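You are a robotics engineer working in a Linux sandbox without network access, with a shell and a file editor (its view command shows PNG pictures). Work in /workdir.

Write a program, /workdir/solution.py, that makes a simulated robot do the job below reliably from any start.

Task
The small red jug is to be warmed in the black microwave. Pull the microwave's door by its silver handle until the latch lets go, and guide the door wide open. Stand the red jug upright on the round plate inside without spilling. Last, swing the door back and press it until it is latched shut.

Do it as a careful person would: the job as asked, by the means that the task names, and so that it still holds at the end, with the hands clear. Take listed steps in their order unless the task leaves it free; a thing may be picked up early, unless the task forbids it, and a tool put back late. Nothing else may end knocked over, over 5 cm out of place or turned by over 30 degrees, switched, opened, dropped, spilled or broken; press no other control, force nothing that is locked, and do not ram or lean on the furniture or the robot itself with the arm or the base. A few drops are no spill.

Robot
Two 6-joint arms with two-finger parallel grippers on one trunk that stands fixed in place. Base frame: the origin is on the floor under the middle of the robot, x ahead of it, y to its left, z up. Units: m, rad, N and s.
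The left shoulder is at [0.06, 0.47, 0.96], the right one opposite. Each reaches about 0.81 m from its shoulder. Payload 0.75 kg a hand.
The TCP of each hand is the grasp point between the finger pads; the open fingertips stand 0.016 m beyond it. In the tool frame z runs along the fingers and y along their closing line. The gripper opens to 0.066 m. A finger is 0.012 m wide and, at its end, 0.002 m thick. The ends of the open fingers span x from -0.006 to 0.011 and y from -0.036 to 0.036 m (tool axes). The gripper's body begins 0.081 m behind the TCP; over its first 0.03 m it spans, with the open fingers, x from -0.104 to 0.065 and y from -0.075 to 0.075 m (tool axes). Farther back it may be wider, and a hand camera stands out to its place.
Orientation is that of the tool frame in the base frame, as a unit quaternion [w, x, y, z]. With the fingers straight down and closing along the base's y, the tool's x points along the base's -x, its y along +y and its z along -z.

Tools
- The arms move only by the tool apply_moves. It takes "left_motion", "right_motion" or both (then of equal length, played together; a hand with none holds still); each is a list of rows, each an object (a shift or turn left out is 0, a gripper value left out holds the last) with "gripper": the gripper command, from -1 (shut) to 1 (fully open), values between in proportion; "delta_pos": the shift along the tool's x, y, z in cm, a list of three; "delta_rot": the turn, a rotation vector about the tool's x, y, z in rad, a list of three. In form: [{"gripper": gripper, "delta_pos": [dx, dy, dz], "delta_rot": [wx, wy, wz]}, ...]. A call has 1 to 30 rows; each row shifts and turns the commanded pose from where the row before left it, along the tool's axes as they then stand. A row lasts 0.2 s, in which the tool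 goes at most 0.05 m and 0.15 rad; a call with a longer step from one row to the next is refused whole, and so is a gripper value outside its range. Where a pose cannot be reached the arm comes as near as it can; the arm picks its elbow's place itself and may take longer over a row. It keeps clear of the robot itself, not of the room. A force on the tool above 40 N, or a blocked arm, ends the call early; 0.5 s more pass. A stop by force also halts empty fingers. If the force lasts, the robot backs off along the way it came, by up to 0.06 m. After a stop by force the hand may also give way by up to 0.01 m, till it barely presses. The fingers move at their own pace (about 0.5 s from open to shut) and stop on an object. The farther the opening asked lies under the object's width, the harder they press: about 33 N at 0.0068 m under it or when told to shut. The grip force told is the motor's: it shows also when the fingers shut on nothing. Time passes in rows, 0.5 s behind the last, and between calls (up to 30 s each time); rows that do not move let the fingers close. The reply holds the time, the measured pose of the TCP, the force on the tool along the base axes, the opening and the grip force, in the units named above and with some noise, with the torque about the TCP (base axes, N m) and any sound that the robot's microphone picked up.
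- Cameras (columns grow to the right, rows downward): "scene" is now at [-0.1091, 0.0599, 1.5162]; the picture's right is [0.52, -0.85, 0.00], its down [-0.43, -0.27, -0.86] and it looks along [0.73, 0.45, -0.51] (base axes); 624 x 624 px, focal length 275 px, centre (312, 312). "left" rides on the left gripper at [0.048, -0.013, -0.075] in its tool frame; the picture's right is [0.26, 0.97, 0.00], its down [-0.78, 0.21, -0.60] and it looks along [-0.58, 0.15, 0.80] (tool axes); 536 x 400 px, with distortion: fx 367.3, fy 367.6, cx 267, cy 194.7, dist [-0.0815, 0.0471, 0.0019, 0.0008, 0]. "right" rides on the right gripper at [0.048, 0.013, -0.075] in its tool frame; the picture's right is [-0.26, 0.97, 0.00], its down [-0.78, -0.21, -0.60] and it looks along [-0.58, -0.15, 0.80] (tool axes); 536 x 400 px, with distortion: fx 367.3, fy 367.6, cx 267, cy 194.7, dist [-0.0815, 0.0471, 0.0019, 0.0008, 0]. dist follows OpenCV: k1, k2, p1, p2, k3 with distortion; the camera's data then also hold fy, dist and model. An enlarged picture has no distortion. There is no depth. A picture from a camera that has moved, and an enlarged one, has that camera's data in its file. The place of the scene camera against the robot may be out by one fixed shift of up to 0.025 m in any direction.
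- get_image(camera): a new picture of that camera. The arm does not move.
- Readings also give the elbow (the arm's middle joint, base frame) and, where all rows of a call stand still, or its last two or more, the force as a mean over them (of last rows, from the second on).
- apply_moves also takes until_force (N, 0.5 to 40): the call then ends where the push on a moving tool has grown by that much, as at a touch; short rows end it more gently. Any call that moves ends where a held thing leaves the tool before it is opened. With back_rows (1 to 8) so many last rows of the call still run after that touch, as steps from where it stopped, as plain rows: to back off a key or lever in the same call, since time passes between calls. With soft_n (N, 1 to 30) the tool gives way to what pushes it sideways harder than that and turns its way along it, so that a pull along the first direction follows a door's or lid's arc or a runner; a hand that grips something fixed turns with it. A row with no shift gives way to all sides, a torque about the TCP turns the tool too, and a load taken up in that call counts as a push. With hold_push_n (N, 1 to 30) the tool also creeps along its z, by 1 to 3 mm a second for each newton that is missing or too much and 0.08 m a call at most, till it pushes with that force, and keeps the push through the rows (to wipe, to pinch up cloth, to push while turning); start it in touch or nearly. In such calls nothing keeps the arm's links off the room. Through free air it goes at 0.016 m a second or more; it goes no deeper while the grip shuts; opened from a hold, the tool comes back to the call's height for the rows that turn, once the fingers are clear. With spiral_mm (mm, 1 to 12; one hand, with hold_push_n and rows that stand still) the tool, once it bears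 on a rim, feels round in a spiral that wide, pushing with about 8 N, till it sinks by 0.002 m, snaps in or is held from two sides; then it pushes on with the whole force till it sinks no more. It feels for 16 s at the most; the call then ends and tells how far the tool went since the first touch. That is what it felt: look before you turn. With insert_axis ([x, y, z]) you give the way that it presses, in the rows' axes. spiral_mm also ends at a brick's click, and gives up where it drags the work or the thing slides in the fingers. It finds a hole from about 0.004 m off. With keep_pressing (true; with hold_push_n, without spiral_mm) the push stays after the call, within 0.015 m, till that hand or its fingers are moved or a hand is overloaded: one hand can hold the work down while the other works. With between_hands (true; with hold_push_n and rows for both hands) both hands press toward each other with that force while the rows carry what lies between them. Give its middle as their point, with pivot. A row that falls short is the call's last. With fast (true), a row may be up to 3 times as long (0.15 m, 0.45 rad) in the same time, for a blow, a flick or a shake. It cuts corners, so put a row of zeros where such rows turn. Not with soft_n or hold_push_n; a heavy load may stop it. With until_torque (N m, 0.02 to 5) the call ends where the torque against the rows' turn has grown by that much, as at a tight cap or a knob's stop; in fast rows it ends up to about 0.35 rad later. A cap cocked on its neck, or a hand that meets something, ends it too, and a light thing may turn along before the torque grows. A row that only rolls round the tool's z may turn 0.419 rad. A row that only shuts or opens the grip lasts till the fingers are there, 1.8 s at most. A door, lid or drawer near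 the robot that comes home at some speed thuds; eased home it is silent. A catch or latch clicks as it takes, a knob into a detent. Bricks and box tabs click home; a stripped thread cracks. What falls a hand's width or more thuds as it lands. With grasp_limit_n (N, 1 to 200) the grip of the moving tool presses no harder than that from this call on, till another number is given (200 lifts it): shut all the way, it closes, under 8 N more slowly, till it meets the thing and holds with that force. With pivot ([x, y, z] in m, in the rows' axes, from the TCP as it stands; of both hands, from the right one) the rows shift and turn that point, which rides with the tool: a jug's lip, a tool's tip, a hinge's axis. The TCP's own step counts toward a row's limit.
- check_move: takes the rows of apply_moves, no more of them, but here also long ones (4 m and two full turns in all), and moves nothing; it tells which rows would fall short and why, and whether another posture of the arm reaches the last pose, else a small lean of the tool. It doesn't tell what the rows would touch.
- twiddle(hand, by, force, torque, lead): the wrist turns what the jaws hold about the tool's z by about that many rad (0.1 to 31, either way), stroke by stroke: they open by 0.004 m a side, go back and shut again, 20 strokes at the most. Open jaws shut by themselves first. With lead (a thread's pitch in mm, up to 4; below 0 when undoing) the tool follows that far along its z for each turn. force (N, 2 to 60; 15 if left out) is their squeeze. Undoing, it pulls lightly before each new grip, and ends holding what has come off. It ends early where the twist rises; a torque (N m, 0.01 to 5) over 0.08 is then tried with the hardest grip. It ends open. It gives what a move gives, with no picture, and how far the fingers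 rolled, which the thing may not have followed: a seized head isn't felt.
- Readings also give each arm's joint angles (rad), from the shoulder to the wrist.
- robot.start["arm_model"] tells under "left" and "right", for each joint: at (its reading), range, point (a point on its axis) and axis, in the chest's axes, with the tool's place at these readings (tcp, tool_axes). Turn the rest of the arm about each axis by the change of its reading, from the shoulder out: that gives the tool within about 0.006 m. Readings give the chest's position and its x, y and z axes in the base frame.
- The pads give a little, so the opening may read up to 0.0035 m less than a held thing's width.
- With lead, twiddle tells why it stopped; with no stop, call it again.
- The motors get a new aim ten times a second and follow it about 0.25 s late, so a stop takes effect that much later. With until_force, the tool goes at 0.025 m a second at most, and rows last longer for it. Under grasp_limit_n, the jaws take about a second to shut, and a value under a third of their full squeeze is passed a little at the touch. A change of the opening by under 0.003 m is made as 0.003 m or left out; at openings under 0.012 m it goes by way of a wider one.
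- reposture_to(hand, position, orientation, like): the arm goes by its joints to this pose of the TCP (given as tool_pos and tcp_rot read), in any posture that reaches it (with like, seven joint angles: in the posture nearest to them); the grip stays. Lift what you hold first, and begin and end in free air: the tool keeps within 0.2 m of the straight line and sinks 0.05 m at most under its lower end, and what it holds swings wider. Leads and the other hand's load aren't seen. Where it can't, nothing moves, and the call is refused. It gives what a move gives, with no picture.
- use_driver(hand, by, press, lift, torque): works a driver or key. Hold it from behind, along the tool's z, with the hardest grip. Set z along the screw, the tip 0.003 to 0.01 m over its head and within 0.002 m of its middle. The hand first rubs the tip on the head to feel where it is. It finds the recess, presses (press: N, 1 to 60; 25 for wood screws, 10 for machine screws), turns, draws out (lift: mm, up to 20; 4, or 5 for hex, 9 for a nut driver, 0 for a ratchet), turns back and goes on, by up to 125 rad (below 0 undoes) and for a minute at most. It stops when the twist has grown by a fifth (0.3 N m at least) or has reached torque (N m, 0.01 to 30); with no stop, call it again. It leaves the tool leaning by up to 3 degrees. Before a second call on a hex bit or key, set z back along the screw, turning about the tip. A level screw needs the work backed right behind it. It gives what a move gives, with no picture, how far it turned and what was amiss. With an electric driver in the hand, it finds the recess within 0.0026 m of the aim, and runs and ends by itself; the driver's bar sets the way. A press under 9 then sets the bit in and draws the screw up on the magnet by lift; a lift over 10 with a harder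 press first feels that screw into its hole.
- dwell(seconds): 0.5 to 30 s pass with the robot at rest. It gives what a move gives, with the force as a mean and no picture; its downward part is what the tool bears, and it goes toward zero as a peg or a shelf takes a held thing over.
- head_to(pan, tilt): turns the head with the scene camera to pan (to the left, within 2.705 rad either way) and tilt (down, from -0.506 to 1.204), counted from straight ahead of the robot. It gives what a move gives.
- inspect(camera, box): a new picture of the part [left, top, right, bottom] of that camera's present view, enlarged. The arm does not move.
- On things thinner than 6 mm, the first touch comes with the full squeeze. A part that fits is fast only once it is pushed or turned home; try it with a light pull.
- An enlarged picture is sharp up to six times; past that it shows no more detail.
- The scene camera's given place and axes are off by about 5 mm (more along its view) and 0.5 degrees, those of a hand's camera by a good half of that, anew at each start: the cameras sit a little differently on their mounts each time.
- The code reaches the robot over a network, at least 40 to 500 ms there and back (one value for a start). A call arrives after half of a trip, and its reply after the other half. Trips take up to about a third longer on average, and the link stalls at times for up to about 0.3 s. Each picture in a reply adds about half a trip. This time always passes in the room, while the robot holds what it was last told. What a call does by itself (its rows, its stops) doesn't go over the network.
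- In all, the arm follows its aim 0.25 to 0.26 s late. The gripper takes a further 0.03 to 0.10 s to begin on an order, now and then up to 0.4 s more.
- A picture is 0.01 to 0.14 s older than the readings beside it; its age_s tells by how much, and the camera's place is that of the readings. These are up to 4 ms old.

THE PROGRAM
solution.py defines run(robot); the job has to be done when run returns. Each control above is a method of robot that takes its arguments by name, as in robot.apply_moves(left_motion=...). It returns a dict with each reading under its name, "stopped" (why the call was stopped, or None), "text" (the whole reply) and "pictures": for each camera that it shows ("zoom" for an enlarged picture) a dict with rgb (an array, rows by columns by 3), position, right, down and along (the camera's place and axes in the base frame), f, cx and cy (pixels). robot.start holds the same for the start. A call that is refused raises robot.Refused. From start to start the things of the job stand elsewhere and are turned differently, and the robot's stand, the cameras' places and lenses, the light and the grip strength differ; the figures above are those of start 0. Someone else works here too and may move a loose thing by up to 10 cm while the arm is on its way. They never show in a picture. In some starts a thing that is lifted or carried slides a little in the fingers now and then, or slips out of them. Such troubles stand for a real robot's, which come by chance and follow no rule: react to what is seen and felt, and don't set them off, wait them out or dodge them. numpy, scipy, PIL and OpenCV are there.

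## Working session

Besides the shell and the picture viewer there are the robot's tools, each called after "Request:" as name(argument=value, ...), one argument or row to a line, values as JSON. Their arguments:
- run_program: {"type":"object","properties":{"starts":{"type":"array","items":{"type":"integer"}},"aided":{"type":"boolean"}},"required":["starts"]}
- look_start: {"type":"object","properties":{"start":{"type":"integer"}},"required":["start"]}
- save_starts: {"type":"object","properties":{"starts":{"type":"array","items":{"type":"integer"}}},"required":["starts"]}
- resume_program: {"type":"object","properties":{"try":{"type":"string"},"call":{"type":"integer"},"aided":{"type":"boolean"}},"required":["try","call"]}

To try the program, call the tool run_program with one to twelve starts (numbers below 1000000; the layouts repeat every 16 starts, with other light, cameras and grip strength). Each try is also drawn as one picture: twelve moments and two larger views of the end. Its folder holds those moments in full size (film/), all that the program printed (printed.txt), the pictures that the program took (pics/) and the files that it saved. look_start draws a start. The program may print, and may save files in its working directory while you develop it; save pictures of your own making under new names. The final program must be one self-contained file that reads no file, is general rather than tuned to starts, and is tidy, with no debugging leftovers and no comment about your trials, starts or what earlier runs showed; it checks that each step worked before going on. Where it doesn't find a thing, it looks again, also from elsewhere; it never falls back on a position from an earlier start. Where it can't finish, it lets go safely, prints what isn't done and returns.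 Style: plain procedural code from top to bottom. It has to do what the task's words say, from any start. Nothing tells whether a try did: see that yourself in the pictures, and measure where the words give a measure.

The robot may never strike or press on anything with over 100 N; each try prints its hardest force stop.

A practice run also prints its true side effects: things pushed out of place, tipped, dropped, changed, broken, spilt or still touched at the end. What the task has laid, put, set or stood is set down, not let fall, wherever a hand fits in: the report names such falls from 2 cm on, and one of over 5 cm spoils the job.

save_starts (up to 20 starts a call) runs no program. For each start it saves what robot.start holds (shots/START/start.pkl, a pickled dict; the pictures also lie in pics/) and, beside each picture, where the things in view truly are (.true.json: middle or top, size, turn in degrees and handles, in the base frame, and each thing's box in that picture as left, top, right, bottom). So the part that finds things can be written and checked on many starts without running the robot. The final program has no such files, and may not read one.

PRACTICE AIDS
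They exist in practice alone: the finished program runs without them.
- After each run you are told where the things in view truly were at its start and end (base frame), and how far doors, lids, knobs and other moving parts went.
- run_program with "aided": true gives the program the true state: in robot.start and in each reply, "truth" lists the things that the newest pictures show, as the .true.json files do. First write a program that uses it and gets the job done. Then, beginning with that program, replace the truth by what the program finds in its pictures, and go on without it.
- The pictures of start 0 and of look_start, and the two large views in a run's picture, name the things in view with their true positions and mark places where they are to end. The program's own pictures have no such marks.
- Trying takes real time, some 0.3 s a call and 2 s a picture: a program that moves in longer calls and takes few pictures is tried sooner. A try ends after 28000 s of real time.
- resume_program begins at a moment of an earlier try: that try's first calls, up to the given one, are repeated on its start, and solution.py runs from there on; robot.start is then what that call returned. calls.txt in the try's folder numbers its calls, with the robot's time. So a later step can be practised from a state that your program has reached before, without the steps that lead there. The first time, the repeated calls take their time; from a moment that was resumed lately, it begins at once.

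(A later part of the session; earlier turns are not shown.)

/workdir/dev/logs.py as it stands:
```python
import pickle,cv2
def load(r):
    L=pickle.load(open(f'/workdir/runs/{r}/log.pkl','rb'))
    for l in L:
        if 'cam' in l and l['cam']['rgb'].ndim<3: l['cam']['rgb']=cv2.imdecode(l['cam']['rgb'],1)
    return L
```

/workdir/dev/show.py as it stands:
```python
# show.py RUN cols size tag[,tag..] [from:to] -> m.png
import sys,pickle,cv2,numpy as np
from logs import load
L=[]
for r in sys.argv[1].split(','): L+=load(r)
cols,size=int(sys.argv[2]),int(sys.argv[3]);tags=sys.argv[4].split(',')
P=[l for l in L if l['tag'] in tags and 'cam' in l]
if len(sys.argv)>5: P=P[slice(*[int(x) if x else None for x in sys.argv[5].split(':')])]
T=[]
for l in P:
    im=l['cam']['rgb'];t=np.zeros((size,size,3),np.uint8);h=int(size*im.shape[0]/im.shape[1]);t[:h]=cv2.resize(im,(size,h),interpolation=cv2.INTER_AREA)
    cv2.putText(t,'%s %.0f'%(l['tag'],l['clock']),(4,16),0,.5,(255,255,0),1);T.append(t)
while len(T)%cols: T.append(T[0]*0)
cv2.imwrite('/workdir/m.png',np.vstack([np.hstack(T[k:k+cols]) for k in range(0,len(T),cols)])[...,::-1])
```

Request:
run_program(
  starts=[41,34,44,37,51,54,55,58,59,62,63,48],
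  aided=true,
)

```text
start 41: the program ran to its end; ended at 405 s after 232 calls; force stops 0; side effects: starter jug tipped; spilled 49 ml or g; starter jug was dropped, not set down; something was spilt; picture: runs/027_start41/film.png
truly, at the start (base frame, m): microwave door middle [0.646, 0.436, 1.011], turned to 0.0 degrees (shut 0.0, open 100.0); starter culture jug middle [0.84, 0.246, 1.183], turned -146.0 degrees; microwave plate top [0.826, 0.428, 0.912], turned -90.0 degrees; microwave time dial middle [0.621, 0.192, 1.017], turned to -0.0 degrees (shut 0.0, open 330.0)
truly, at the end (base frame, m): microwave door middle [0.445, 0.619, 1.011], turned to 93.0 degrees (shut 0.0, open 100.0); starter culture jug middle [0.705, 0.467, 0.716], turned -9.0 degrees; microwave plate top [0.826, 0.428, 0.912], turned -90.0 degrees
truly, parts that move: microwave door turns from 0 (shut) to 100 (open) degrees: 0 at the start, 0 to 93 on the way, 93 at the end; microwave time dial turns from 0 (shut) to 330 (open) degrees: -0 at the start, -0 to -0 on the way, -0 at the end; microwave stop button slides from 0 (shut) to 2 (open) mm: -0 at the start, -0 to -0 on the way, -0 at the end; microwave start button slides from 0 (shut) to 2 (open) mm: -0 at the start, -0 to -0 on the way, -0 at the end; microwave turntable turns from 0 (shut) to 90 (open) degrees: 0 at the start, 0 to 0 on the way, 0 at the end; rice cooker heat dial turns from 210 (shut) to 0 (open) degrees: 210 at the start, 210 to 210 on the way, 210 at the end; second sideboard drawer slides from 0 (shut) to 320 (open) mm: 0 at the start, 0 to 0 on the way, 0 at the end; first sideboard drawer slides from 0 (shut) to 320 (open) mm: 0 at the start, 0 to 233.7 on the way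, 4 at the end
Not done: standing the jug on the plate and latching the door (the jug wasn't found).

start 34: the program ran to its end; ended at 377 s after 207 calls; force stops 0; side effects: spilled 11 ml or g; starter jug was dropped, not set down; something was spilt; starter culture jug was let fall 29 cm into its place; picture: runs/027_start34/film.png
truly, at the start (base frame, m): microwave door middle [0.646, 0.436, 1.011], turned to 0.0 degrees (shut 0.0, open 100.0); starter culture jug middle [0.798, 0.177, 1.183], turned 144.0 degrees; microwave plate top [0.826, 0.428, 0.912], turned -90.0 degrees; microwave time dial middle [0.621, 0.192, 1.017], turned to -0.0 degrees (shut 0.0, open 330.0); microwave stop button middle [0.63, 0.214, 0.909], slid to -0.0 (shut 0.0, open 0.002); microwave start button middle [0.63, 0.17, 0.909], slid to -0.0 (shut 0.0, open 0.002)
truly, at the end (base frame, m): microwave door middle [0.445, 0.617, 1.011], turned to 92.5 degrees (shut 0.0, open 100.0); starter culture jug middle [0.634, 0.464, 0.893], turned -94.0 degrees; microwave plate top [0.826, 0.428, 0.912], turned -90.0 degrees; microwave time dial middle [0.621, 0.192, 1.017], turned to -0.0 degrees (shut 0.0, open 330.0)
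truly, parts that move: microwave door turns from 0 (shut) to 100 (open) degrees: 0 at the start, 0 to 92.5 on the way, 92.5 at the end; microwave time dial turns from 0 (shut) to 330 (open) degrees: -0 at the start, -0 to -0 on the way, -0 at the end; microwave stop button slides from 0 (shut) to 2 (open) mm: -0 at the start, -0 to -0 on the way, -0 at the end; microwave start button slides from 0 (shut) to 2 (open) mm: -0 at the start, -0 to -0 on the way, -0 at the end; microwave turntable turns from 0 (shut) to 90 (open) degrees: 0 at the start, 0 to 0 on the way, 0 at the end; rice cooker heat dial turns from 210 (shut) to 0 (open) degrees: 210 at the start, 210 to 210 on the way, 210 at the end; second sideboard drawer slides from 0 (shut) to 320 (open) mm: 0 at the start, 0 to 0 on the way, 0 at the end; first sideboard drawer slides from 0 (shut) to 320 (open) mm: 0 at the start, 0 to 233.5 on the way, 4.8 at the end
Not done: standing the jug on the plate and latching the door (the jug wasn't found).

start 44: the program ran to its end; ended at 402 s after 215 calls; force stops 0; side effects: none; picture: runs/027_start44/film.png
truly, at the start (base frame, m): microwave door middle [0.646, 0.436, 1.011], turned to 0.0 degrees (shut 0.0, open 100.0); starter culture jug middle [0.861, 0.221, 1.183], turned -124.0 degrees; microwave time dial middle [0.621, 0.192, 1.017], turned to -0.0 degrees (shut 0.0, open 330.0)
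truly, at the end (base frame, m): microwave door middle [0.445, 0.615, 1.011], turned to 91.8 degrees (shut 0.0, open 100.0); starter culture jug middle [0.951, 0.316, 1.183], turned -159.0 degrees; microwave plate top [0.826, 0.428, 0.912], turned -90.0 degrees
truly, parts that move: microwave door turns from 0 (shut) to 100 (open) degrees: 0 at the start, 0 to 91.8 on the way, 91.8 at the end; microwave time dial turns from 0 (shut) to 330 (open) degrees: -0 at the start, -0 to -0 on the way, -0 at the end; microwave start button slides from 0 (shut) to 2 (open) mm: -0 at the start, -0 to -0 on the way, -0 at the end; microwave stop button slides from 0 (shut) to 2 (open) mm: -0 at the start, -0 to -0 on the way, -0 at the end; rice cooker heat dial turns from 210 (shut) to 0 (open) degrees: 210 at the start, 210 to 210 on the way, 210 at the end; microwave turntable turns from 0 (shut) to 90 (open) degrees: 0 at the start, 0 to 0 on the way, 0 at the end; second sideboard drawer slides from 0 (shut) to 320 (open) mm: 0 at the start, 0 to 0 on the way, 0 at the end; first sideboard drawer slides from 0 (shut) to 320 (open) mm: 0 at the start, 0 to 232.4 on the way, -0 at the end
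Not done: standing the jug on the plate and latching the door (the arm can't follow a line).

start 37: the program ran to its end; ended at 330 s after 176 calls; force stops 0; side effects: none; picture: runs/027_start37/film.png
truly, at the start (base frame, m): microwave door middle [0.646, 0.436, 1.011], turned to 0.0 degrees (shut 0.0, open 100.0); starter culture jug middle [0.833, 0.187, 1.183], turned 143.0 degrees; microwave time dial middle [0.621, 0.192, 1.017], turned to -0.0 degrees (shut 0.0, open 330.0); microwave stop button middle [0.63, 0.214, 0.909], slid to -0.0 (shut 0.0, open 0.002); microwave start button middle [0.63, 0.17, 0.909], slid to -0.0 (shut 0.0, open 0.002)
truly, at the end (base frame, m): microwave door middle [0.445, 0.613, 1.011], turned to 91.4 degrees (shut 0.0, open 100.0); starter culture jug middle [0.919, 0.357, 1.183], turned 162.0 degrees; microwave plate top [0.826, 0.428, 0.912], turned -90.0 degrees
truly, parts that move: microwave door turns from 0 (shut) to 100 (open) degrees: 0 at the start, 0 to 91.4 on the way, 91.4 at the end; microwave time dial turns from 0 (shut) to 330 (open) degrees: -0 at the start, -0 to -0 on the way, -0 at the end; microwave stop button slides from 0 (shut) to 2 (open) mm: -0 at the start, -0 to -0 on the way, -0 at the end; microwave start button slides from 0 (shut) to 2 (open) mm: -0 at the start, -0 to -0 on the way, -0 at the end; microwave turntable turns from 0 (shut) to 90 (open) degrees: 0 at the start, 0 to 0 on the way, 0 at the end; rice cooker heat dial turns from 210 (shut) to 0 (open) degrees: 210 at the start, 210 to 210 on the way, 210 at the end; second sideboard drawer slides from 0 (shut) to 320 (open) mm: 0 at the start, 0 to 0 on the way, 0 at the end; first sideboard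 drawer slides from 0 (shut) to 320 (open) mm: 0 at the start, 0 to 232 on the way, -0 at the end
Not done: standing the jug on the plate and latching the door (there is no room to draw the jug nearer).

start 51: the program ran to its end; ended at 223 s after 142 calls; force stops 0; side effects: best spoon was pushed out of place; picture: runs/027_start51/film.png
truly, at the start (base frame, m): microwave door middle [0.646, 0.536, 1.011], turned to 0.0 degrees (shut 0.0, open 100.0); starter culture jug middle [0.818, 0.277, 1.183], turned -17.0 degrees; microwave plate top [0.826, 0.528, 0.912], turned -90.0 degrees; microwave time dial middle [0.621, 0.292, 1.017], turned to -0.0 degrees (shut 0.0, open 330.0); microwave stop button middle [0.63, 0.314, 0.909], slid to -0.0 (shut 0.0, open 0.002); microwave start button middle [0.63, 0.27, 0.909], slid to -0.0 (shut 0.0, open 0.002)
truly, at the end (base frame, m): microwave door middle [0.445, 0.714, 1.011], turned to 91.6 degrees (shut 0.0, open 100.0); starter culture jug middle [0.818, 0.277, 1.183], turned -17.0 degrees; microwave plate top [0.826, 0.528, 0.912], turned -90.0 degrees; microwave time dial middle [0.621, 0.292, 1.017], turned to -0.0 degrees (shut 0.0, open 330.0)
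truly, parts that move: microwave door turns from 0 (shut) to 100 (open) degrees: 0 at the start, 0 to 91.6 on the way, 91.6 at the end; microwave time dial turns from 0 (shut) to 330 (open) degrees: -0 at the start, -0 to -0 on the way, -0 at the end; microwave stop button slides from 0 (shut) to 2 (open) mm: -0 at the start, -0 to -0 on the way, -0 at the end; microwave start button slides from 0 (shut) to 2 (open) mm: -0 at the start, -0 to -0 on the way, -0 at the end; rice cooker heat dial turns from 210 (shut) to 0 (open) degrees: 210 at the start, 210 to 210 on the way, 210 at the end; microwave turntable turns from 0 (shut) to 90 (open) degrees: 0 at the start, 0 to 0 on the way, 0 at the end; second sideboard drawer slides from 0 (shut) to 320 (open) mm: 0 at the start, 0 to 0 on the way, 0 at the end; first sideboard drawer slides from 0 (shut) to 320 (open) mm: 0 at the start, 0 to 231.9 on the way, 4.6 at the end
Not done: standing the jug on the plate and latching the door (the spoon didn't get to its place).
Not done: shutting the drawer (the drawer didn't slide).

start 54: the program ran to its end; ended at 395 s after 216 calls; force stops 2, the hardest at 40 N; side effects: none; picture: runs/027_start54/film.png
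truly, at the start (base frame, m): microwave door middle [0.646, 0.436, 1.011], turned to 0.0 degrees (shut 0.0, open 100.0); starter culture jug middle [0.779, 0.248, 1.183], turned -148.0 degrees; microwave time dial middle [0.621, 0.192, 1.017], turned to -0.0 degrees (shut 0.0, open 330.0)
truly, at the end (base frame, m): microwave door middle [0.646, 0.436, 1.011], turned to -0.0 degrees (shut 0.0, open 100.0); starter culture jug middle [0.785, 0.429, 0.945], turned -177.0 degrees; microwave time dial middle [0.621, 0.192, 1.017], turned to -0.0 degrees (shut 0.0, open 330.0)
truly, parts that move: microwave door turns from 0 (shut) to 100 (open) degrees: 0 at the start, 0 to 92 on the way, -0 at the end; microwave time dial turns from 0 (shut) to 330 (open) degrees: -0 at the start, -0 to -0 on the way, -0 at the end; microwave stop button slides from 0 (shut) to 2 (open) mm: -0 at the start, -0 to -0 on the way, -0 at the end; microwave start button slides from 0 (shut) to 2 (open) mm: -0 at the start, -0 to -0 on the way, -0 at the end; microwave turntable turns from 0 (shut) to 90 (open) degrees: 0 at the start, 0 to 0 on the way, 0 at the end; rice cooker heat dial turns from 210 (shut) to 0 (open) degrees: 210 at the start, 210 to 210 on the way, 210 at the end; second sideboard drawer slides from 0 (shut) to 320 (open) mm: 0 at the start, 0 to 0 on the way, 0 at the end; first sideboard drawer slides from 0 (shut) to 320 (open) mm: 0 at the start, 0 to 236.4 on the way, -0 at the end

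start 55: the program ran to its end; ended at 375 s after 216 calls; force stops 5, the hardest at 48 N; side effects: starter culture jug was let fall 3 cm into its place; picture: runs/027_start55/film.png
truly, at the start (base frame, m): microwave door middle [0.646, 0.536, 1.011], turned to 0.0 degrees (shut 0.0, open 100.0); starter culture jug middle [0.771, 0.392, 1.183], turned 109.0 degrees; microwave time dial middle [0.621, 0.292, 1.017], turned to -0.0 degrees (shut 0.0, open 330.0); microwave stop button middle [0.63, 0.314, 0.909], slid to -0.0 (shut 0.0, open 0.002); microwave start button middle [0.63, 0.27, 0.909], slid to -0.0 (shut 0.0, open 0.002)
truly, at the end (base frame, m): microwave door middle [0.445, 0.715, 1.011], turned to 91.8 degrees (shut 0.0, open 100.0); starter culture jug middle [0.676, 0.529, 1.183], turned 29.0 degrees; microwave plate top [0.826, 0.528, 0.912], turned -90.0 degrees; microwave time dial middle [0.621, 0.292, 1.017], turned to -0.0 degrees (shut 0.0, open 330.0)
truly, parts that move: microwave door turns from 0 (shut) to 100 (open) degrees: 0 at the start, 0 to 91.8 on the way, 91.8 at the end; microwave time dial turns from 0 (shut) to 330 (open) degrees: -0 at the start, -0 to -0 on the way, -0 at the end; microwave stop button slides from 0 (shut) to 2 (open) mm: -0 at the start, -0 to -0 on the way, -0 at the end; microwave start button slides from 0 (shut) to 2 (open) mm: -0 at the start, -0 to -0 on the way, -0 at the end; microwave turntable turns from 0 (shut) to 90 (open) degrees: 0 at the start, 0 to 0 on the way, 0 at the end; rice cooker heat dial turns from 210 (shut) to 0 (open) degrees: 210 at the start, 210 to 210 on the way, 210 at the end; second sideboard drawer slides from 0 (shut) to 320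 (open) mm: 0 at the start, 0 to 0 on the way, 0 at the end; first sideboard drawer slides from 0 (shut) to 320 (open) mm: 0 at the start, 0 to 224 on the way, -0 at the end
Not done: standing the jug on the plate and latching the door (the arm can't follow a line).

start 58: the program ran to its end; ended at 394 s after 250 calls; force stops 0; side effects: none; picture: runs/027_start58/film.png
truly, at the start (base frame, m): microwave door middle [0.646, 0.536, 1.011], turned to 0.0 degrees (shut 0.0, open 100.0); starter culture jug middle [0.842, 0.296, 1.183], turned 49.0 degrees
truly, at the end (base frame, m): microwave door middle [0.646, 0.536, 1.011], turned to 0.0 degrees (shut 0.0, open 100.0); starter culture jug middle [0.809, 0.515, 0.945], turned -31.0 degrees; microwave time dial middle [0.621, 0.292, 1.017], turned to -0.0 degrees (shut 0.0, open 330.0)
truly, parts that move: microwave door turns from 0 (shut) to 100 (open) degrees: 0 at the start, 0 to 91.5 on the way, 0 at the end; microwave time dial turns from 0 (shut) to 330 (open) degrees: -0 at the start, -0 to -0 on the way, -0 at the end; microwave stop button slides from 0 (shut) to 2 (open) mm: -0 at the start, -0 to -0 on the way, -0 at the end; microwave start button slides from 0 (shut) to 2 (open) mm: -0 at the start, -0 to -0 on the way, -0 at the end; microwave turntable turns from 0 (shut) to 90 (open) degrees: 0 at the start, 0 to 0 on the way, 0 at the end; rice cooker heat dial turns from 210 (shut) to 0 (open) degrees: 210 at the start, 210 to 210 on the way, 210 at the end; second sideboard drawer slides from 0 (shut) to 320 (open) mm: 0 at the start, 0 to 0 on the way, 0 at the end; first sideboard drawer slides from 0 (shut) to 320 (open) mm: 0 at the start, 0 to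 235.7 on the way, -0 at the end

start 59: the program ran to its end; ended at 206 s after 132 calls; force stops 2, the hardest at 40 N; side effects: best spoon was pushed out of place; picture: runs/027_start59/film.png
truly, at the start (base frame, m): microwave door middle [0.646, 0.536, 1.011], turned to 0.0 degrees (shut 0.0, open 100.0); starter culture jug middle [0.788, 0.308, 1.183], turned 134.0 degrees
truly, at the end (base frame, m): microwave door middle [0.445, 0.716, 1.011], turned to 92.1 degrees (shut 0.0, open 100.0); starter culture jug middle [0.788, 0.308, 1.183], turned 134.0 degrees; microwave plate top [0.826, 0.528, 0.912], turned -90.0 degrees; microwave time dial middle [0.621, 0.292, 1.017], turned to -0.0 degrees (shut 0.0, open 330.0)
truly, parts that move: microwave door turns from 0 (shut) to 100 (open) degrees: 0 at the start, 0 to 92.1 on the way, 92.1 at the end; microwave time dial turns from 0 (shut) to 330 (open) degrees: -0 at the start, -0 to -0 on the way, -0 at the end; microwave stop button slides from 0 (shut) to 2 (open) mm: -0 at the start, -0 to -0 on the way, -0 at the end; microwave start button slides from 0 (shut) to 2 (open) mm: -0 at the start, -0 to -0 on the way, -0 at the end; rice cooker heat dial turns from 210 (shut) to 0 (open) degrees: 210 at the start, 210 to 210 on the way, 210 at the end; microwave turntable turns from 0 (shut) to 90 (open) degrees: 0 at the start, 0 to 0 on the way, 0 at the end; second sideboard drawer slides from 0 (shut) to 320 (open) mm: 0 at the start, 0 to 0 on the way, 0 at the end; first sideboard drawer slides from 0 (shut) to 320 (open) mm: 0 at the start, 0 to 233.1 on the way, -0 at the end
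Not done: standing the jug on the plate and latching the door (the spoon didn't get to its place).

start 62: the program ran to its end; ended at 452 s after 238 calls; force stops 0; side effects: none; picture: runs/027_start62/film.png
truly, at the start (base frame, m): microwave door middle [0.646, 0.536, 1.011], turned to 0.0 degrees (shut 0.0, open 100.0); starter culture jug middle [0.866, 0.293, 1.183], turned 50.0 degrees; microwave time dial middle [0.621, 0.292, 1.017], turned to -0.0 degrees (shut 0.0, open 330.0); microwave stop button middle [0.63, 0.314, 0.909], slid to -0.0 (shut 0.0, open 0.002); microwave start button middle [0.63, 0.27, 0.909], slid to -0.0 (shut 0.0, open 0.002)
truly, at the end (base frame, m): microwave door middle [0.646, 0.536, 1.011], turned to -0.0 degrees (shut 0.0, open 100.0); starter culture jug middle [0.815, 0.518, 0.945], turned -29.0 degrees; microwave time dial middle [0.621, 0.292, 1.017], turned to -0.0 degrees (shut 0.0, open 330.0)
truly, parts that move: microwave door turns from 0 (shut) to 100 (open) degrees: 0 at the start, 0 to 91.8 on the way, -0 at the end; microwave time dial turns from 0 (shut) to 330 (open) degrees: -0 at the start, -0 to -0 on the way, -0 at the end; microwave stop button slides from 0 (shut) to 2 (open) mm: -0 at the start, -0 to -0 on the way, -0 at the end; microwave start button slides from 0 (shut) to 2 (open) mm: -0 at the start, -0 to -0 on the way, -0 at the end; microwave turntable turns from 0 (shut) to 90 (open) degrees: 0 at the start, 0 to 0 on the way, 0 at the end; rice cooker heat dial turns from 210 (shut) to 0 (open) degrees: 210 at the start, 210 to 210 on the way, 210 at the end; second sideboard drawer slides from 0 (shut) to 320 (open) mm: 0 at the start, 0 to 0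 on the way, 0 at the end; first sideboard drawer slides from 0 (shut) to 320 (open) mm: 0 at the start, 0 to 232.8 on the way, -0 at the end

start 63: the program ran to its end; ended at 276 s after 123 calls; force stops 2, the hardest at 57 N; side effects: none; picture: runs/027_start63/film.png
truly, at the start (base frame, m): microwave door middle [0.482, -0.431, 1.011], turned to 0.0 degrees (shut 0.0, open 100.0); starter culture jug middle [0.425, -0.621, 1.183], turned 41.0 degrees; microwave time dial middle [0.291, -0.586, 1.017], turned to -0.0 degrees (shut 0.0, open 330.0); microwave stop button middle [0.313, -0.577, 0.909], slid to -0.0 (shut 0.0, open 0.002); microwave start button middle [0.282, -0.608, 0.909], slid to -0.0 (shut 0.0, open 0.002); microwave turntable middle [0.604, -0.565, 0.908], turned to 0.0 degrees (shut 0.0, open 90.0)
truly, at the end (base frame, m): microwave door middle [0.482, -0.431, 1.011], turned to -0.0 degrees (shut 0.0, open 100.0); starter culture jug middle [0.602, -0.471, 0.945], turned 43.0 degrees; microwave plate top [0.604, -0.565, 0.912], turned -133.0 degrees; microwave time dial middle [0.291, -0.586, 1.017], turned to -0.0 degrees (shut 0.0, open 330.0); microwave stop button middle [0.313, -0.577, 0.909], slid to -0.0 (shut 0.0, open 0.002); microwave start button middle [0.282, -0.608, 0.909], slid to -0.0 (shut 0.0, open 0.002)
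truly, parts that move: microwave door turns from 0 (shut) to 100 (open) degrees: 0 at the start, 0 to 79 on the way, -0 at the end; microwave time dial turns from 0 (shut) to 330 (open) degrees: -0 at the start, -0 to -0 on the way, -0 at the end; microwave stop button slides from 0 (shut) to 2 (open) mm: -0 at the start, -0 to -0 on the way, -0 at the end; microwave start button slides from 0 (shut) to 2 (open) mm: -0 at the start, -0 to -0 on the way, -0 at the end; microwave turntable turns from 0 (shut) to 90 (open) degrees: 0 at the start, -3.4 to 2.5 on the way, 2 at the end; rice cooker heat dial turns from 210 (shut) to 0 (open) degrees: 210 at the start, 210 to 210 on the way, 210 at the end; first sideboard drawer slides from 0 (shut) to 320 (open) mm: 0 at the start, 0 to 0 on the way, 0 at the end

start 48: the program ran to its end; ended at 386 s after 223 calls; force stops 0; side effects: best spoon tipped; best spoon on the floor; best spoon was pushed out of place; best spoon was dropped, not set down; picture: runs/027_start48/film.png
truly, at the start (base frame, m): microwave door middle [0.646, 0.436, 1.011], turned to 0.0 degrees (shut 0.0, open 100.0); starter culture jug middle [0.81, 0.18, 1.183], turned 38.0 degrees; microwave time dial middle [0.621, 0.192, 1.017], turned to -0.0 degrees (shut 0.0, open 330.0)
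truly, at the end (base frame, m): microwave door middle [0.646, 0.436, 1.011], turned to -0.0 degrees (shut 0.0, open 100.0); starter culture jug middle [0.807, 0.423, 0.945], turned -20.0 degrees; microwave time dial middle [0.621, 0.192, 1.017], turned to -0.0 degrees (shut 0.0, open 330.0)
truly, parts that move: microwave door turns from 0 (shut) to 100 (open) degrees: 0 at the start, 0 to 91.7 on the way, -0 at the end; microwave time dial turns from 0 (shut) to 330 (open) degrees: -0 at the start, -0 to -0 on the way, -0 at the end; microwave stop button slides from 0 (shut) to 2 (open) mm: -0 at the start, -0 to -0 on the way, -0 at the end; microwave start button slides from 0 (shut) to 2 (open) mm: -0 at the start, -0 to -0 on the way, -0 at the end; microwave turntable turns from 0 (shut) to 90 (open) degrees: 0 at the start, 0 to 0.8 on the way, 0.8 at the end; rice cooker heat dial turns from 210 (shut) to 0 (open) degrees: 210 at the start, 210 to 210 on the way, 210 at the end; second sideboard drawer slides from 0 (shut) to 320 (open) mm: 0 at the start, 0 to 0 on the way, 0 at the end; first sideboard drawer slides from 0 (shut) to 320 (open) mm: 0 at the start, 0 to 234.4 on the way, -0 at the end
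Not done: putting the spoon back (the spoon didn't get to its place).
```

```bash
cd /workdir
for s in 41 34; do echo == $s; grep -v "settle\|view\|down\|calibrated\|tips\|afresh" runs/027_start$s/trace.txt | cut -c1-210 | awk '$1>60' | head -60; done
```

```text
== 41
62 swung 91.78 (0.0116, 27.1)  [-4.5, -10.7, 1.9] [-0.0015  0.0002  0.0023]
66 snapshot open
66 jug [ 0.2272 -0.3667  1.15  ] True
75 ahead [-0.0024 -0.0026  0.    ]
75 plan [ 0.2266 -0.3692  1.15  ] 216 0.8294 None
75 pull 0.4963227 [-0.4857  1.1068]
87 on pull (0.007, 27.4) [ 0.0025 -0.0001  0.    ]
92 slid 0.004 0.2223 (0.0075, 27.2) [27.9, -2.2, -21.2] 
93 slid 0.008 0.2258 (0.0075, 26.9) [27.9, -3.1, -19.5] 
94 slid 0.012 0.2302 (0.0075, 27.4) [25.5, -3.0, -20.9] 
95 slid 0.016 0.2331 (0.0075, 26.9) [28.9, -3.4, -16.8] 
101 pull 0.39306864 [-0.6034  2.1302]
104 spoon 0.6140006 [-0.2318 -0.2499  0.695 ] 1.5
104 snapshot drawer
117 spoon gripped (0.0087, 27.3) [ 0.0041 -0.0014  0.0019]
120 spoon lifted (0.0087, 27.2)
132 carried (0.0087, 27.0)
148 snapshot staged
149 spoon 0.8028497 [-0.119  -0.4702  0.86  ] -26
161 spoon gripped (0.0116, 27.0) [ 0.0012 -0.0007  0.0003]
163 spoon lifted (0.0116, 26.9)
167 snapshot armed
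167 jug [ 0.2272 -0.3667  1.15  ] True
167 stroke 0.8293 0.8063 0.665 1 22.64 0.05142
177 ahead [-0.0052 -0.0014  0.    ]
191 lane [-0.0011  0.0006 -0.0043]
209 swept [ 0.0005 -0.0012 -0.0087]
215 jug [ 0.0814 -0.0614  1.15  ] False
217 jug [ 0.0824 -0.0608  1.15  ] True
232 laid (0.0113, 26.8) [-0.0013 -0.0024 -0.0003]
236 snapshot raked
236 jug [ 0.0824 -0.0608  1.15  ] True
241 ahead [-0.0036 -0.002   0.    ]
241 plan [ 0.0828 -0.0627  1.15  ] 285 0.6616 (0.04, 21.0, array([ 0.8429, -0.4014, -0.3584]))
244 like 0.7839
255 like 0.7452
261 at jug [-0.0001  0.0003 -0.0013]
265 lifted (0.0473, 27.7) [-0.0235 -0.0013  0.0225]
265 carry [ 0.169  -0.1935  0.912 ] [(array([-0.075, -0.195,  0.993]), array([[-0.3569,  0.091 ,  0.9297],
       [ 0.0326,  0.9959, -0.085 ],
       [-0.9336,  0.    , -0.3584]]))]
270 cut stopped in row 18 (left hand): the held thing left the tool; the commanded pose is now the measured one ['stopped in row 18 (left hand): the held thing left the tool; the commanded pose is now the measu
296 jug None False
298 jug None False
300 jug None False
303 jug None False
303 FAILED standing the jug on the plate and latching the door the jug wasn't found
307 spoon 0.8173985 [-0.1271 -0.4744  0.86  ] -26
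320 spoon gripped (0.0087, 27.0) [0.0031 0.0062 0.0011]
322 spoon lifted (0.0087, 27.2)
338 carried (0.0087, 27.1)
355 snapshot returned
355 pull 0.39442325 [-0.3655  0.0447]
364 on pull (0.007, 27.2) [ 0.0026 -0.0012  0.0001]
369 slid 0.004 0.008723 (0.0035, 26.9) [-29.2, 0.9, 11.9] heard: thud, thud
370 slid 0.008 0.004555 (0.0035, 27.3) [-28.6, 3.2, 13.5] heard: thud, thud
371 slid 0.012 0.0004774 (0.0035, 27.1) [-28.3, 3.3, 12.8] heard: thud, thud
372 slid 0.016 -0.003986 (0.0032, 27.1) [-28.2, 2.9, 12.8] heard: thud, thud
372 slid 0.02 -0.008663 (0.0032, 27.3) [-28.9, 1.0, 12.7] heard: thud, thud
378 pull 0.4876159 [ 3.4662 17.4396]
== 34
64 swung 92.01 (0.0118, 29.0)  [-3.9, -11.7, -0.4] [-0.0017  0.0002  0.0007]
68 snapshot open
68 jug [ 0.1762 -0.4559  1.15  ] True
77 ahead [0.0016 0.0006 0.    ]
77 plan [ 0.1764 -0.4554  1.15  ] 147 0.8053 None
77 pull 0.50131404 [-0.8529  0.8737]
95 on pull (0.0073, 29.1) [ 0.0018 -0.0013  0.0009]
100 slid 0.004 0.2292 (0.0076, 28.9) [21.5, -3.1, -23.7] 
101 slid 0.008 0.2323 (0.0076, 29.1) [24.7, -4.4, -25.8] 
107 pull 0.38513026 [-0.6549  0.6861]
110 spoon 0.5669643 [-0.2297 -0.2505  0.695 ] 1.5
110 snapshot drawer
124 spoon gripped (0.0084, 28.4) [0.0057 0.0035 0.0023]
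126 spoon lifted (0.0084, 29.2)
138 carried (0.0084, 28.9)
150 snapshot staged
152 spoon 0.75485635 [-0.1228 -0.4721  0.86  ] -26
162 spoon gripped (0.0115, 29.1) [0.0008 0.0023 0.0007]
164 spoon lifted (0.0115, 28.6)
169 snapshot armed
169 jug [ 0.1763 -0.4563  1.15  ] True
169 stroke 0.8055 0.8045 0.66 1 20.61 -0.01566
178 ahead [-0.0208  0.0032  0.    ]
188 lane [-0.0001  0.0021 -0.002 ]
204 swept [ 0.0009 -0.0015 -0.0017]
211 jug [ 0.0877 -0.1698  1.15  ] False
213 jug [ 0.0877 -0.1698  1.15  ] True
229 laid (0.0115, 28.7) [-0.0003  0.0021 -0.0014]
234 snapshot raked
234 jug [ 0.0877 -0.1698  1.15  ] True
238 ahead [-0.0036 -0.      0.    ]
238 plan [ 0.0877 -0.1698  1.15  ] 21 0.6571 (0.04, 21.0, array([ 0.9332, -0.0267, -0.3584]))
241 like 0.9137
249 like 0.8123
252 at jug [ 0.0004 -0.0013  0.0001]
258 lifted (0.0468, 29.4) [-0.0001 -0.0022  0.0308]
258 carry [ 0.169  -0.1936  0.912 ] [(array([-0.075, -0.195,  0.993]), array([[-0.357 ,  0.0886,  0.9299],
       [ 0.0318,  0.9961, -0.0828],
       [-0.9336,  0.    , -0.3584]]))]
262 cut stopped in row 10 (left hand): the held thing left the tool; the commanded pose is now the measured one ['stopped in row 10 (left hand): the held thing left the tool; the commanded pose is now the measu
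285 jug None False
288 jug None False
290 jug None False
294 jug None False
294 FAILED standing the jug on the plate and latching the door the jug wasn't found
297 spoon 0.8068276 [-0.1215 -0.4707  0.86  ] -26
307 spoon gripped (0.0087, 28.6) [0.0051 0.0039 0.0014]
310 spoon lifted (0.0084, 29.3)
325 carried (0.0084, 28.6)
341 snapshot returned
341 pull 0.38927358 [-0.5843  0.0309]
356 on pull (0.0073, 28.8) [0.001  0.0003 0.0005]
362 slid 0.004 0.006448 (0.0042, 29.0) [-25.0, 4.4, 15.2] heard: thud
363 slid 0.008 0.001569 (0.0039, 29.2) [-25.7, 5.4, 14.8] heard: thud
364 slid 0.012 -0.001503 (0.0039, 29.0) [-25.0, 4.4, 14.7] heard: thud
365 slid 0.016 -0.005285 (0.0039, 29.5) [-24.4, 4.7, 14.1] heard: thud
366 slid 0.02 -0.008931 (0.0039, 29.1) [-23.3, 5.7, 14.0] heard: thud
371 pull 0.48979238 [ 1.7142 14.479 ]
```

```bash
cd /workdir; for s in 51 59; do echo == $s; grep -v "settle\|view\|calibrated\|tips\|afresh" runs/027_start$s/trace.txt | cut -c1-190 | awk '$1>98' | head -42; done;  echo == 48; grep -v "settle\|view\|calibrated\|tips\|afresh" runs/027_start48/trace.txt | cut -c1-190 | sed -n '/placed/,$p' | head -24
```

```text
== 51
100 pull 0.4177656 [-1.6747  1.1386]
104 spoon 0.6820348 [-0.2299 -0.2503  0.695 ] 1.5
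104 snapshot drawer
113 down 3 [-2.008  -1.65    3.2849] [-11.4, 1.2, 7.7]
114 down 0 [-0.8046 -1.6308  2.0864] [-13.7, -0.5, 14.8]
114 down -3 [ 0.7024 -1.2991  2.2623] [-13.3, 0.9, 18.6]
115 spoon gripped (0.009, 24.2) [0.0024 0.0014 0.0023]
118 spoon lifted (0.0087, 23.9)
124 cut stopped in row 23 (left hand): the held thing left the tool; the commanded pose is now the measured one ['stopped in row 23 (left hand): the held thing left the tool; the commanded p
134 carried (0.0, 19.2)
141 down 6 [1.0818 0.9128 8.726 ] [4.0, -2.6, 6.0]
142 down 3 [1.5001 0.7512 5.7265] [4.0, -2.2, 6.3]
143 down -8.674e-16 [1.1206 1.1972 2.1274] [3.9, -2.2, 6.4]
144 down -3 [1.2189 1.121  1.0113] [8.1, -3.4, 10.8]
145 down -6 [1.3203 1.1192 0.9148] [6.3, -2.2, 16.3]
149 FAILED standing the jug on the plate and latching the door the spoon didn't get to its place
149 pull 0.41539615 [-1.6257  0.0327]
160 on pull (0.0071, 23.7) [0.0016 0.0003 0.0007]
165 slid 0.004 0.01117 (0.0028, 23.6) [-30.6, -0.7, 13.5] 
166 slid 0.008 0.007537 (0.0025, 24.1) [-31.0, -1.1, 14.4] 
167 slid 0.012 0.002815 (0.0025, 23.6) [-30.9, -0.1, 12.9] 
168 slid 0.016 -0.000625 (0.0025, 23.9) [-30.4, -1.3, 13.7] 
169 slid 0.02 -0.004761 (0.0025, 24.5) [-30.0, -0.4, 12.2] 
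174 pull 0.47347006 [ 2.6872 20.0617]
188 on pull (0.0074, 24.0) [0.0012 0.0009 0.0013]
190 slid 0.004 0.00414 (0.0053, 23.8) [-27.2, -0.5, 16.7] 
191 slid 0.008 0.00161 (0.0046, 24.2) [-28.6, -0.3, 15.1] 
192 slid 0.012 -0.001182 (0.0041, 24.2) [-29.9, -0.4, 14.5] 
193 slid 0.016 -0.003925 (0.0035, 23.9) [-30.8, 0.1, 13.4] 
193 slid 0.02 -0.008939 (0.0035, 24.0) [-29.7, 0.8, 14.9] 
199 pull 0.46333915 [10.8028 16.0301]
208 on pull (0.0074, 24.1) [0.0011 0.001  0.0013]
209 slid 0.004 0.001698 (0.0064, 23.7) [-26.8, 0.0, 15.2] 
210 slid 0.008 -0.001387 (0.0055, 24.0) [-26.4, 0.3, 16.1] 
211 slid 0.012 -0.003704 (0.0051, 24.0) [-28.6, 0.9, 15.1] 
212 slid 0.016 -0.006525 (0.0044, 24.8) [-27.5, 1.1, 15.2] 
213 slid 0.02 -0.01016 (0.0037, 24.5) [-30.0, 0.6, 14.8] 
218 FAILED shutting the drawer the drawer didn't slide
== 59
104 on pull (0.007, 32.5) [-0.0007  0.0009  0.0006]
107 slid 0.004 0.2262 (0.0072, 33.3) [29.0, -8.4, -23.4] 
108 slid 0.008 0.2298 (0.0072, 33.2) [29.2, -6.5, -23.2] 
109 slid 0.012 0.2337 (0.0072, 33.3) [29.3, -7.9, -25.1] 
114 pull 0.44307163 [-2.5196 -0.8747]
118 spoon 0.5744799 [-0.2318 -0.2509  0.695 ] 1.5
118 snapshot drawer
124 down 3 [-1.1137  0.5413  2.3228] [-11.4, 0.7, 9.7]
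125 down 0 [0.3687 0.5695 2.2582] [-12.7, -0.1, 15.6]
126 down -3 [1.9561 0.7016 2.2846] [-16.5, 0.0, 21.3]
127 spoon gripped (0.0086, 33.6) [0.0042 0.0045 0.0024]
129 cut stopped in row 6 (left hand): the held thing left the tool; the commanded pose is now the measured one ['stops so far: 2, the hardest at 40 N', 'stopped in row 6 (left hand): the hel
131 spoon lifted (0.0, 26.1)
138 spoon 0.45284694 [-0.2408 -0.2506  0.695 ] 3
146 down 3 [0.5767 0.1524 2.7884] [-7.1, 1.2, 9.3]
146 down 0 [1.0645 0.2521 2.3001] [-10.4, 0.3, 15.4]
147 down -3 [1.8432 0.2278 2.2185] [-15.9, 0.8, 23.7]
148 spoon gripped (0.0087, 33.5) [0.0047 0.0036 0.0025]
150 spoon lifted (0.0087, 33.4)
156 cut stopped in row 20 (left hand): the held thing left the tool; the commanded pose is now the measured one ['stops so far: 2, the hardest at 40 N', 'stopped in row 20 (left hand): the h
165 carried (0.0, 25.2)
172 down 6 [-0.1806 -0.1317  5.6457] [4.5, -2.4, 5.7]
172 down 3 [-0.0699 -0.3076  2.8429] [6.5, -2.5, 6.7]
173 down -8.674e-16 [ 0.3359 -0.1793  1.5522] [6.1, -2.6, 10.9]
174 down -3 [ 0.4201 -0.1664  1.4557] [10.4, -4.3, 14.6]
178 FAILED standing the jug on the plate and latching the door the spoon didn't get to its place
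178 pull 0.44068283 [-2.2315 -0.0003]
187 on pull (0.0068, 32.9) [-0.0003  0.0003 -0.0009]
191 slid 0.004 0.00179 (0.0059, 32.7) [-28.2, 0.0, 17.6] 
192 slid 0.008 -0.001799 (0.0059, 32.7) [-28.7, 2.4, 16.0] 
193 slid 0.012 -0.004975 (0.0059, 32.9) [-29.1, 0.7, 19.0] heard: click
194 slid 0.016 -0.007456 (0.0052, 32.8) [-34.7, 1.7, 16.1] heard: click
194 slid 0.02 -0.0105 (0.0044, 33.0) [-33.2, 2.1, 17.6] heard: click
201 pull 0.48987964 [ 5.3494 11.1788]
== 48
279 snapshot placed
281 spoon 0.8212549 [-0.1221 -0.4726  0.86  ] -26
289 down 3 [1.3581 0.6208 5.0475] [-0.4, -0.2, 3.7]
289 down 0 [1.5894 0.5471 2.4325] [3.1, -1.8, 5.5]
290 down -3 [1.709  0.8653 1.2183] [1.9, -2.4, 10.5]
291 down -6 [1.9198 0.8816 1.1026] [8.6, -7.5, 15.2]
292 spoon gripped (0.0086, 32.3) [0.0055 0.0043 0.0014]
295 spoon lifted (0.0086, 31.6)
298 cut stopped in row 8 (left hand): the held thing left the tool; the commanded pose is now the measured one ['stopped in row 8 (left hand): the held thing left the tool; the commanded pos
312 carried (0.0, 23.9)
317 down 6 [-1.9066 -0.9755  6.2429] [-7.8, 2.7, 8.6]
318 down 3 [-0.2155 -1.3569  3.6623] [-7.9, 2.3, 9.1]
319 down -8.674e-16 [ 0.1014 -1.3193  2.0907] [-7.3, 3.5, 9.5]
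320 down -3 [ 1.9191 -1.6794  2.1053] [-10.0, 3.5, 14.7]
325 FAILED putting the spoon back the spoon didn't get to its place
325 pull 0.38095894 [-0.8448  0.0792]
336 on pull (0.007, 32.5) [ 0.0016  0.0001 -0.0001]
341 slid 0.004 0.000892 (0.0061, 32.5) [-17.4, 3.1, 13.3] heard: thud
342 slid 0.008 -0.002743 (0.0061, 32.2) [-18.1, 1.8, 14.2] heard: thud
342 slid 0.012 -0.005966 (0.0064, 32.3) [-22.1, 4.6, 15.2] heard: thudheard: click
343 slid 0.016 -0.009075 (0.0058, 31.7) [-23.7, 2.8, 15.7] heard: thudheard: click
344 slid 0.02 -0.01118 (0.0051, 31.8) [-25.5, 4.8, 15.2] heard: thudheard: click
350 pull 0.48798996 [-1.125  11.4228]
366 handle 91.69 (0.0115, 31.9) [ 0.0001 -0.0012 -0.0005]
```

```bash
cd /workdir/dev; python3 show.py 027_start51,027_start59,027_start48,027_start58 6 300 "spoon gripped,spoon lifted,carried"
```

```text
(no output)
```

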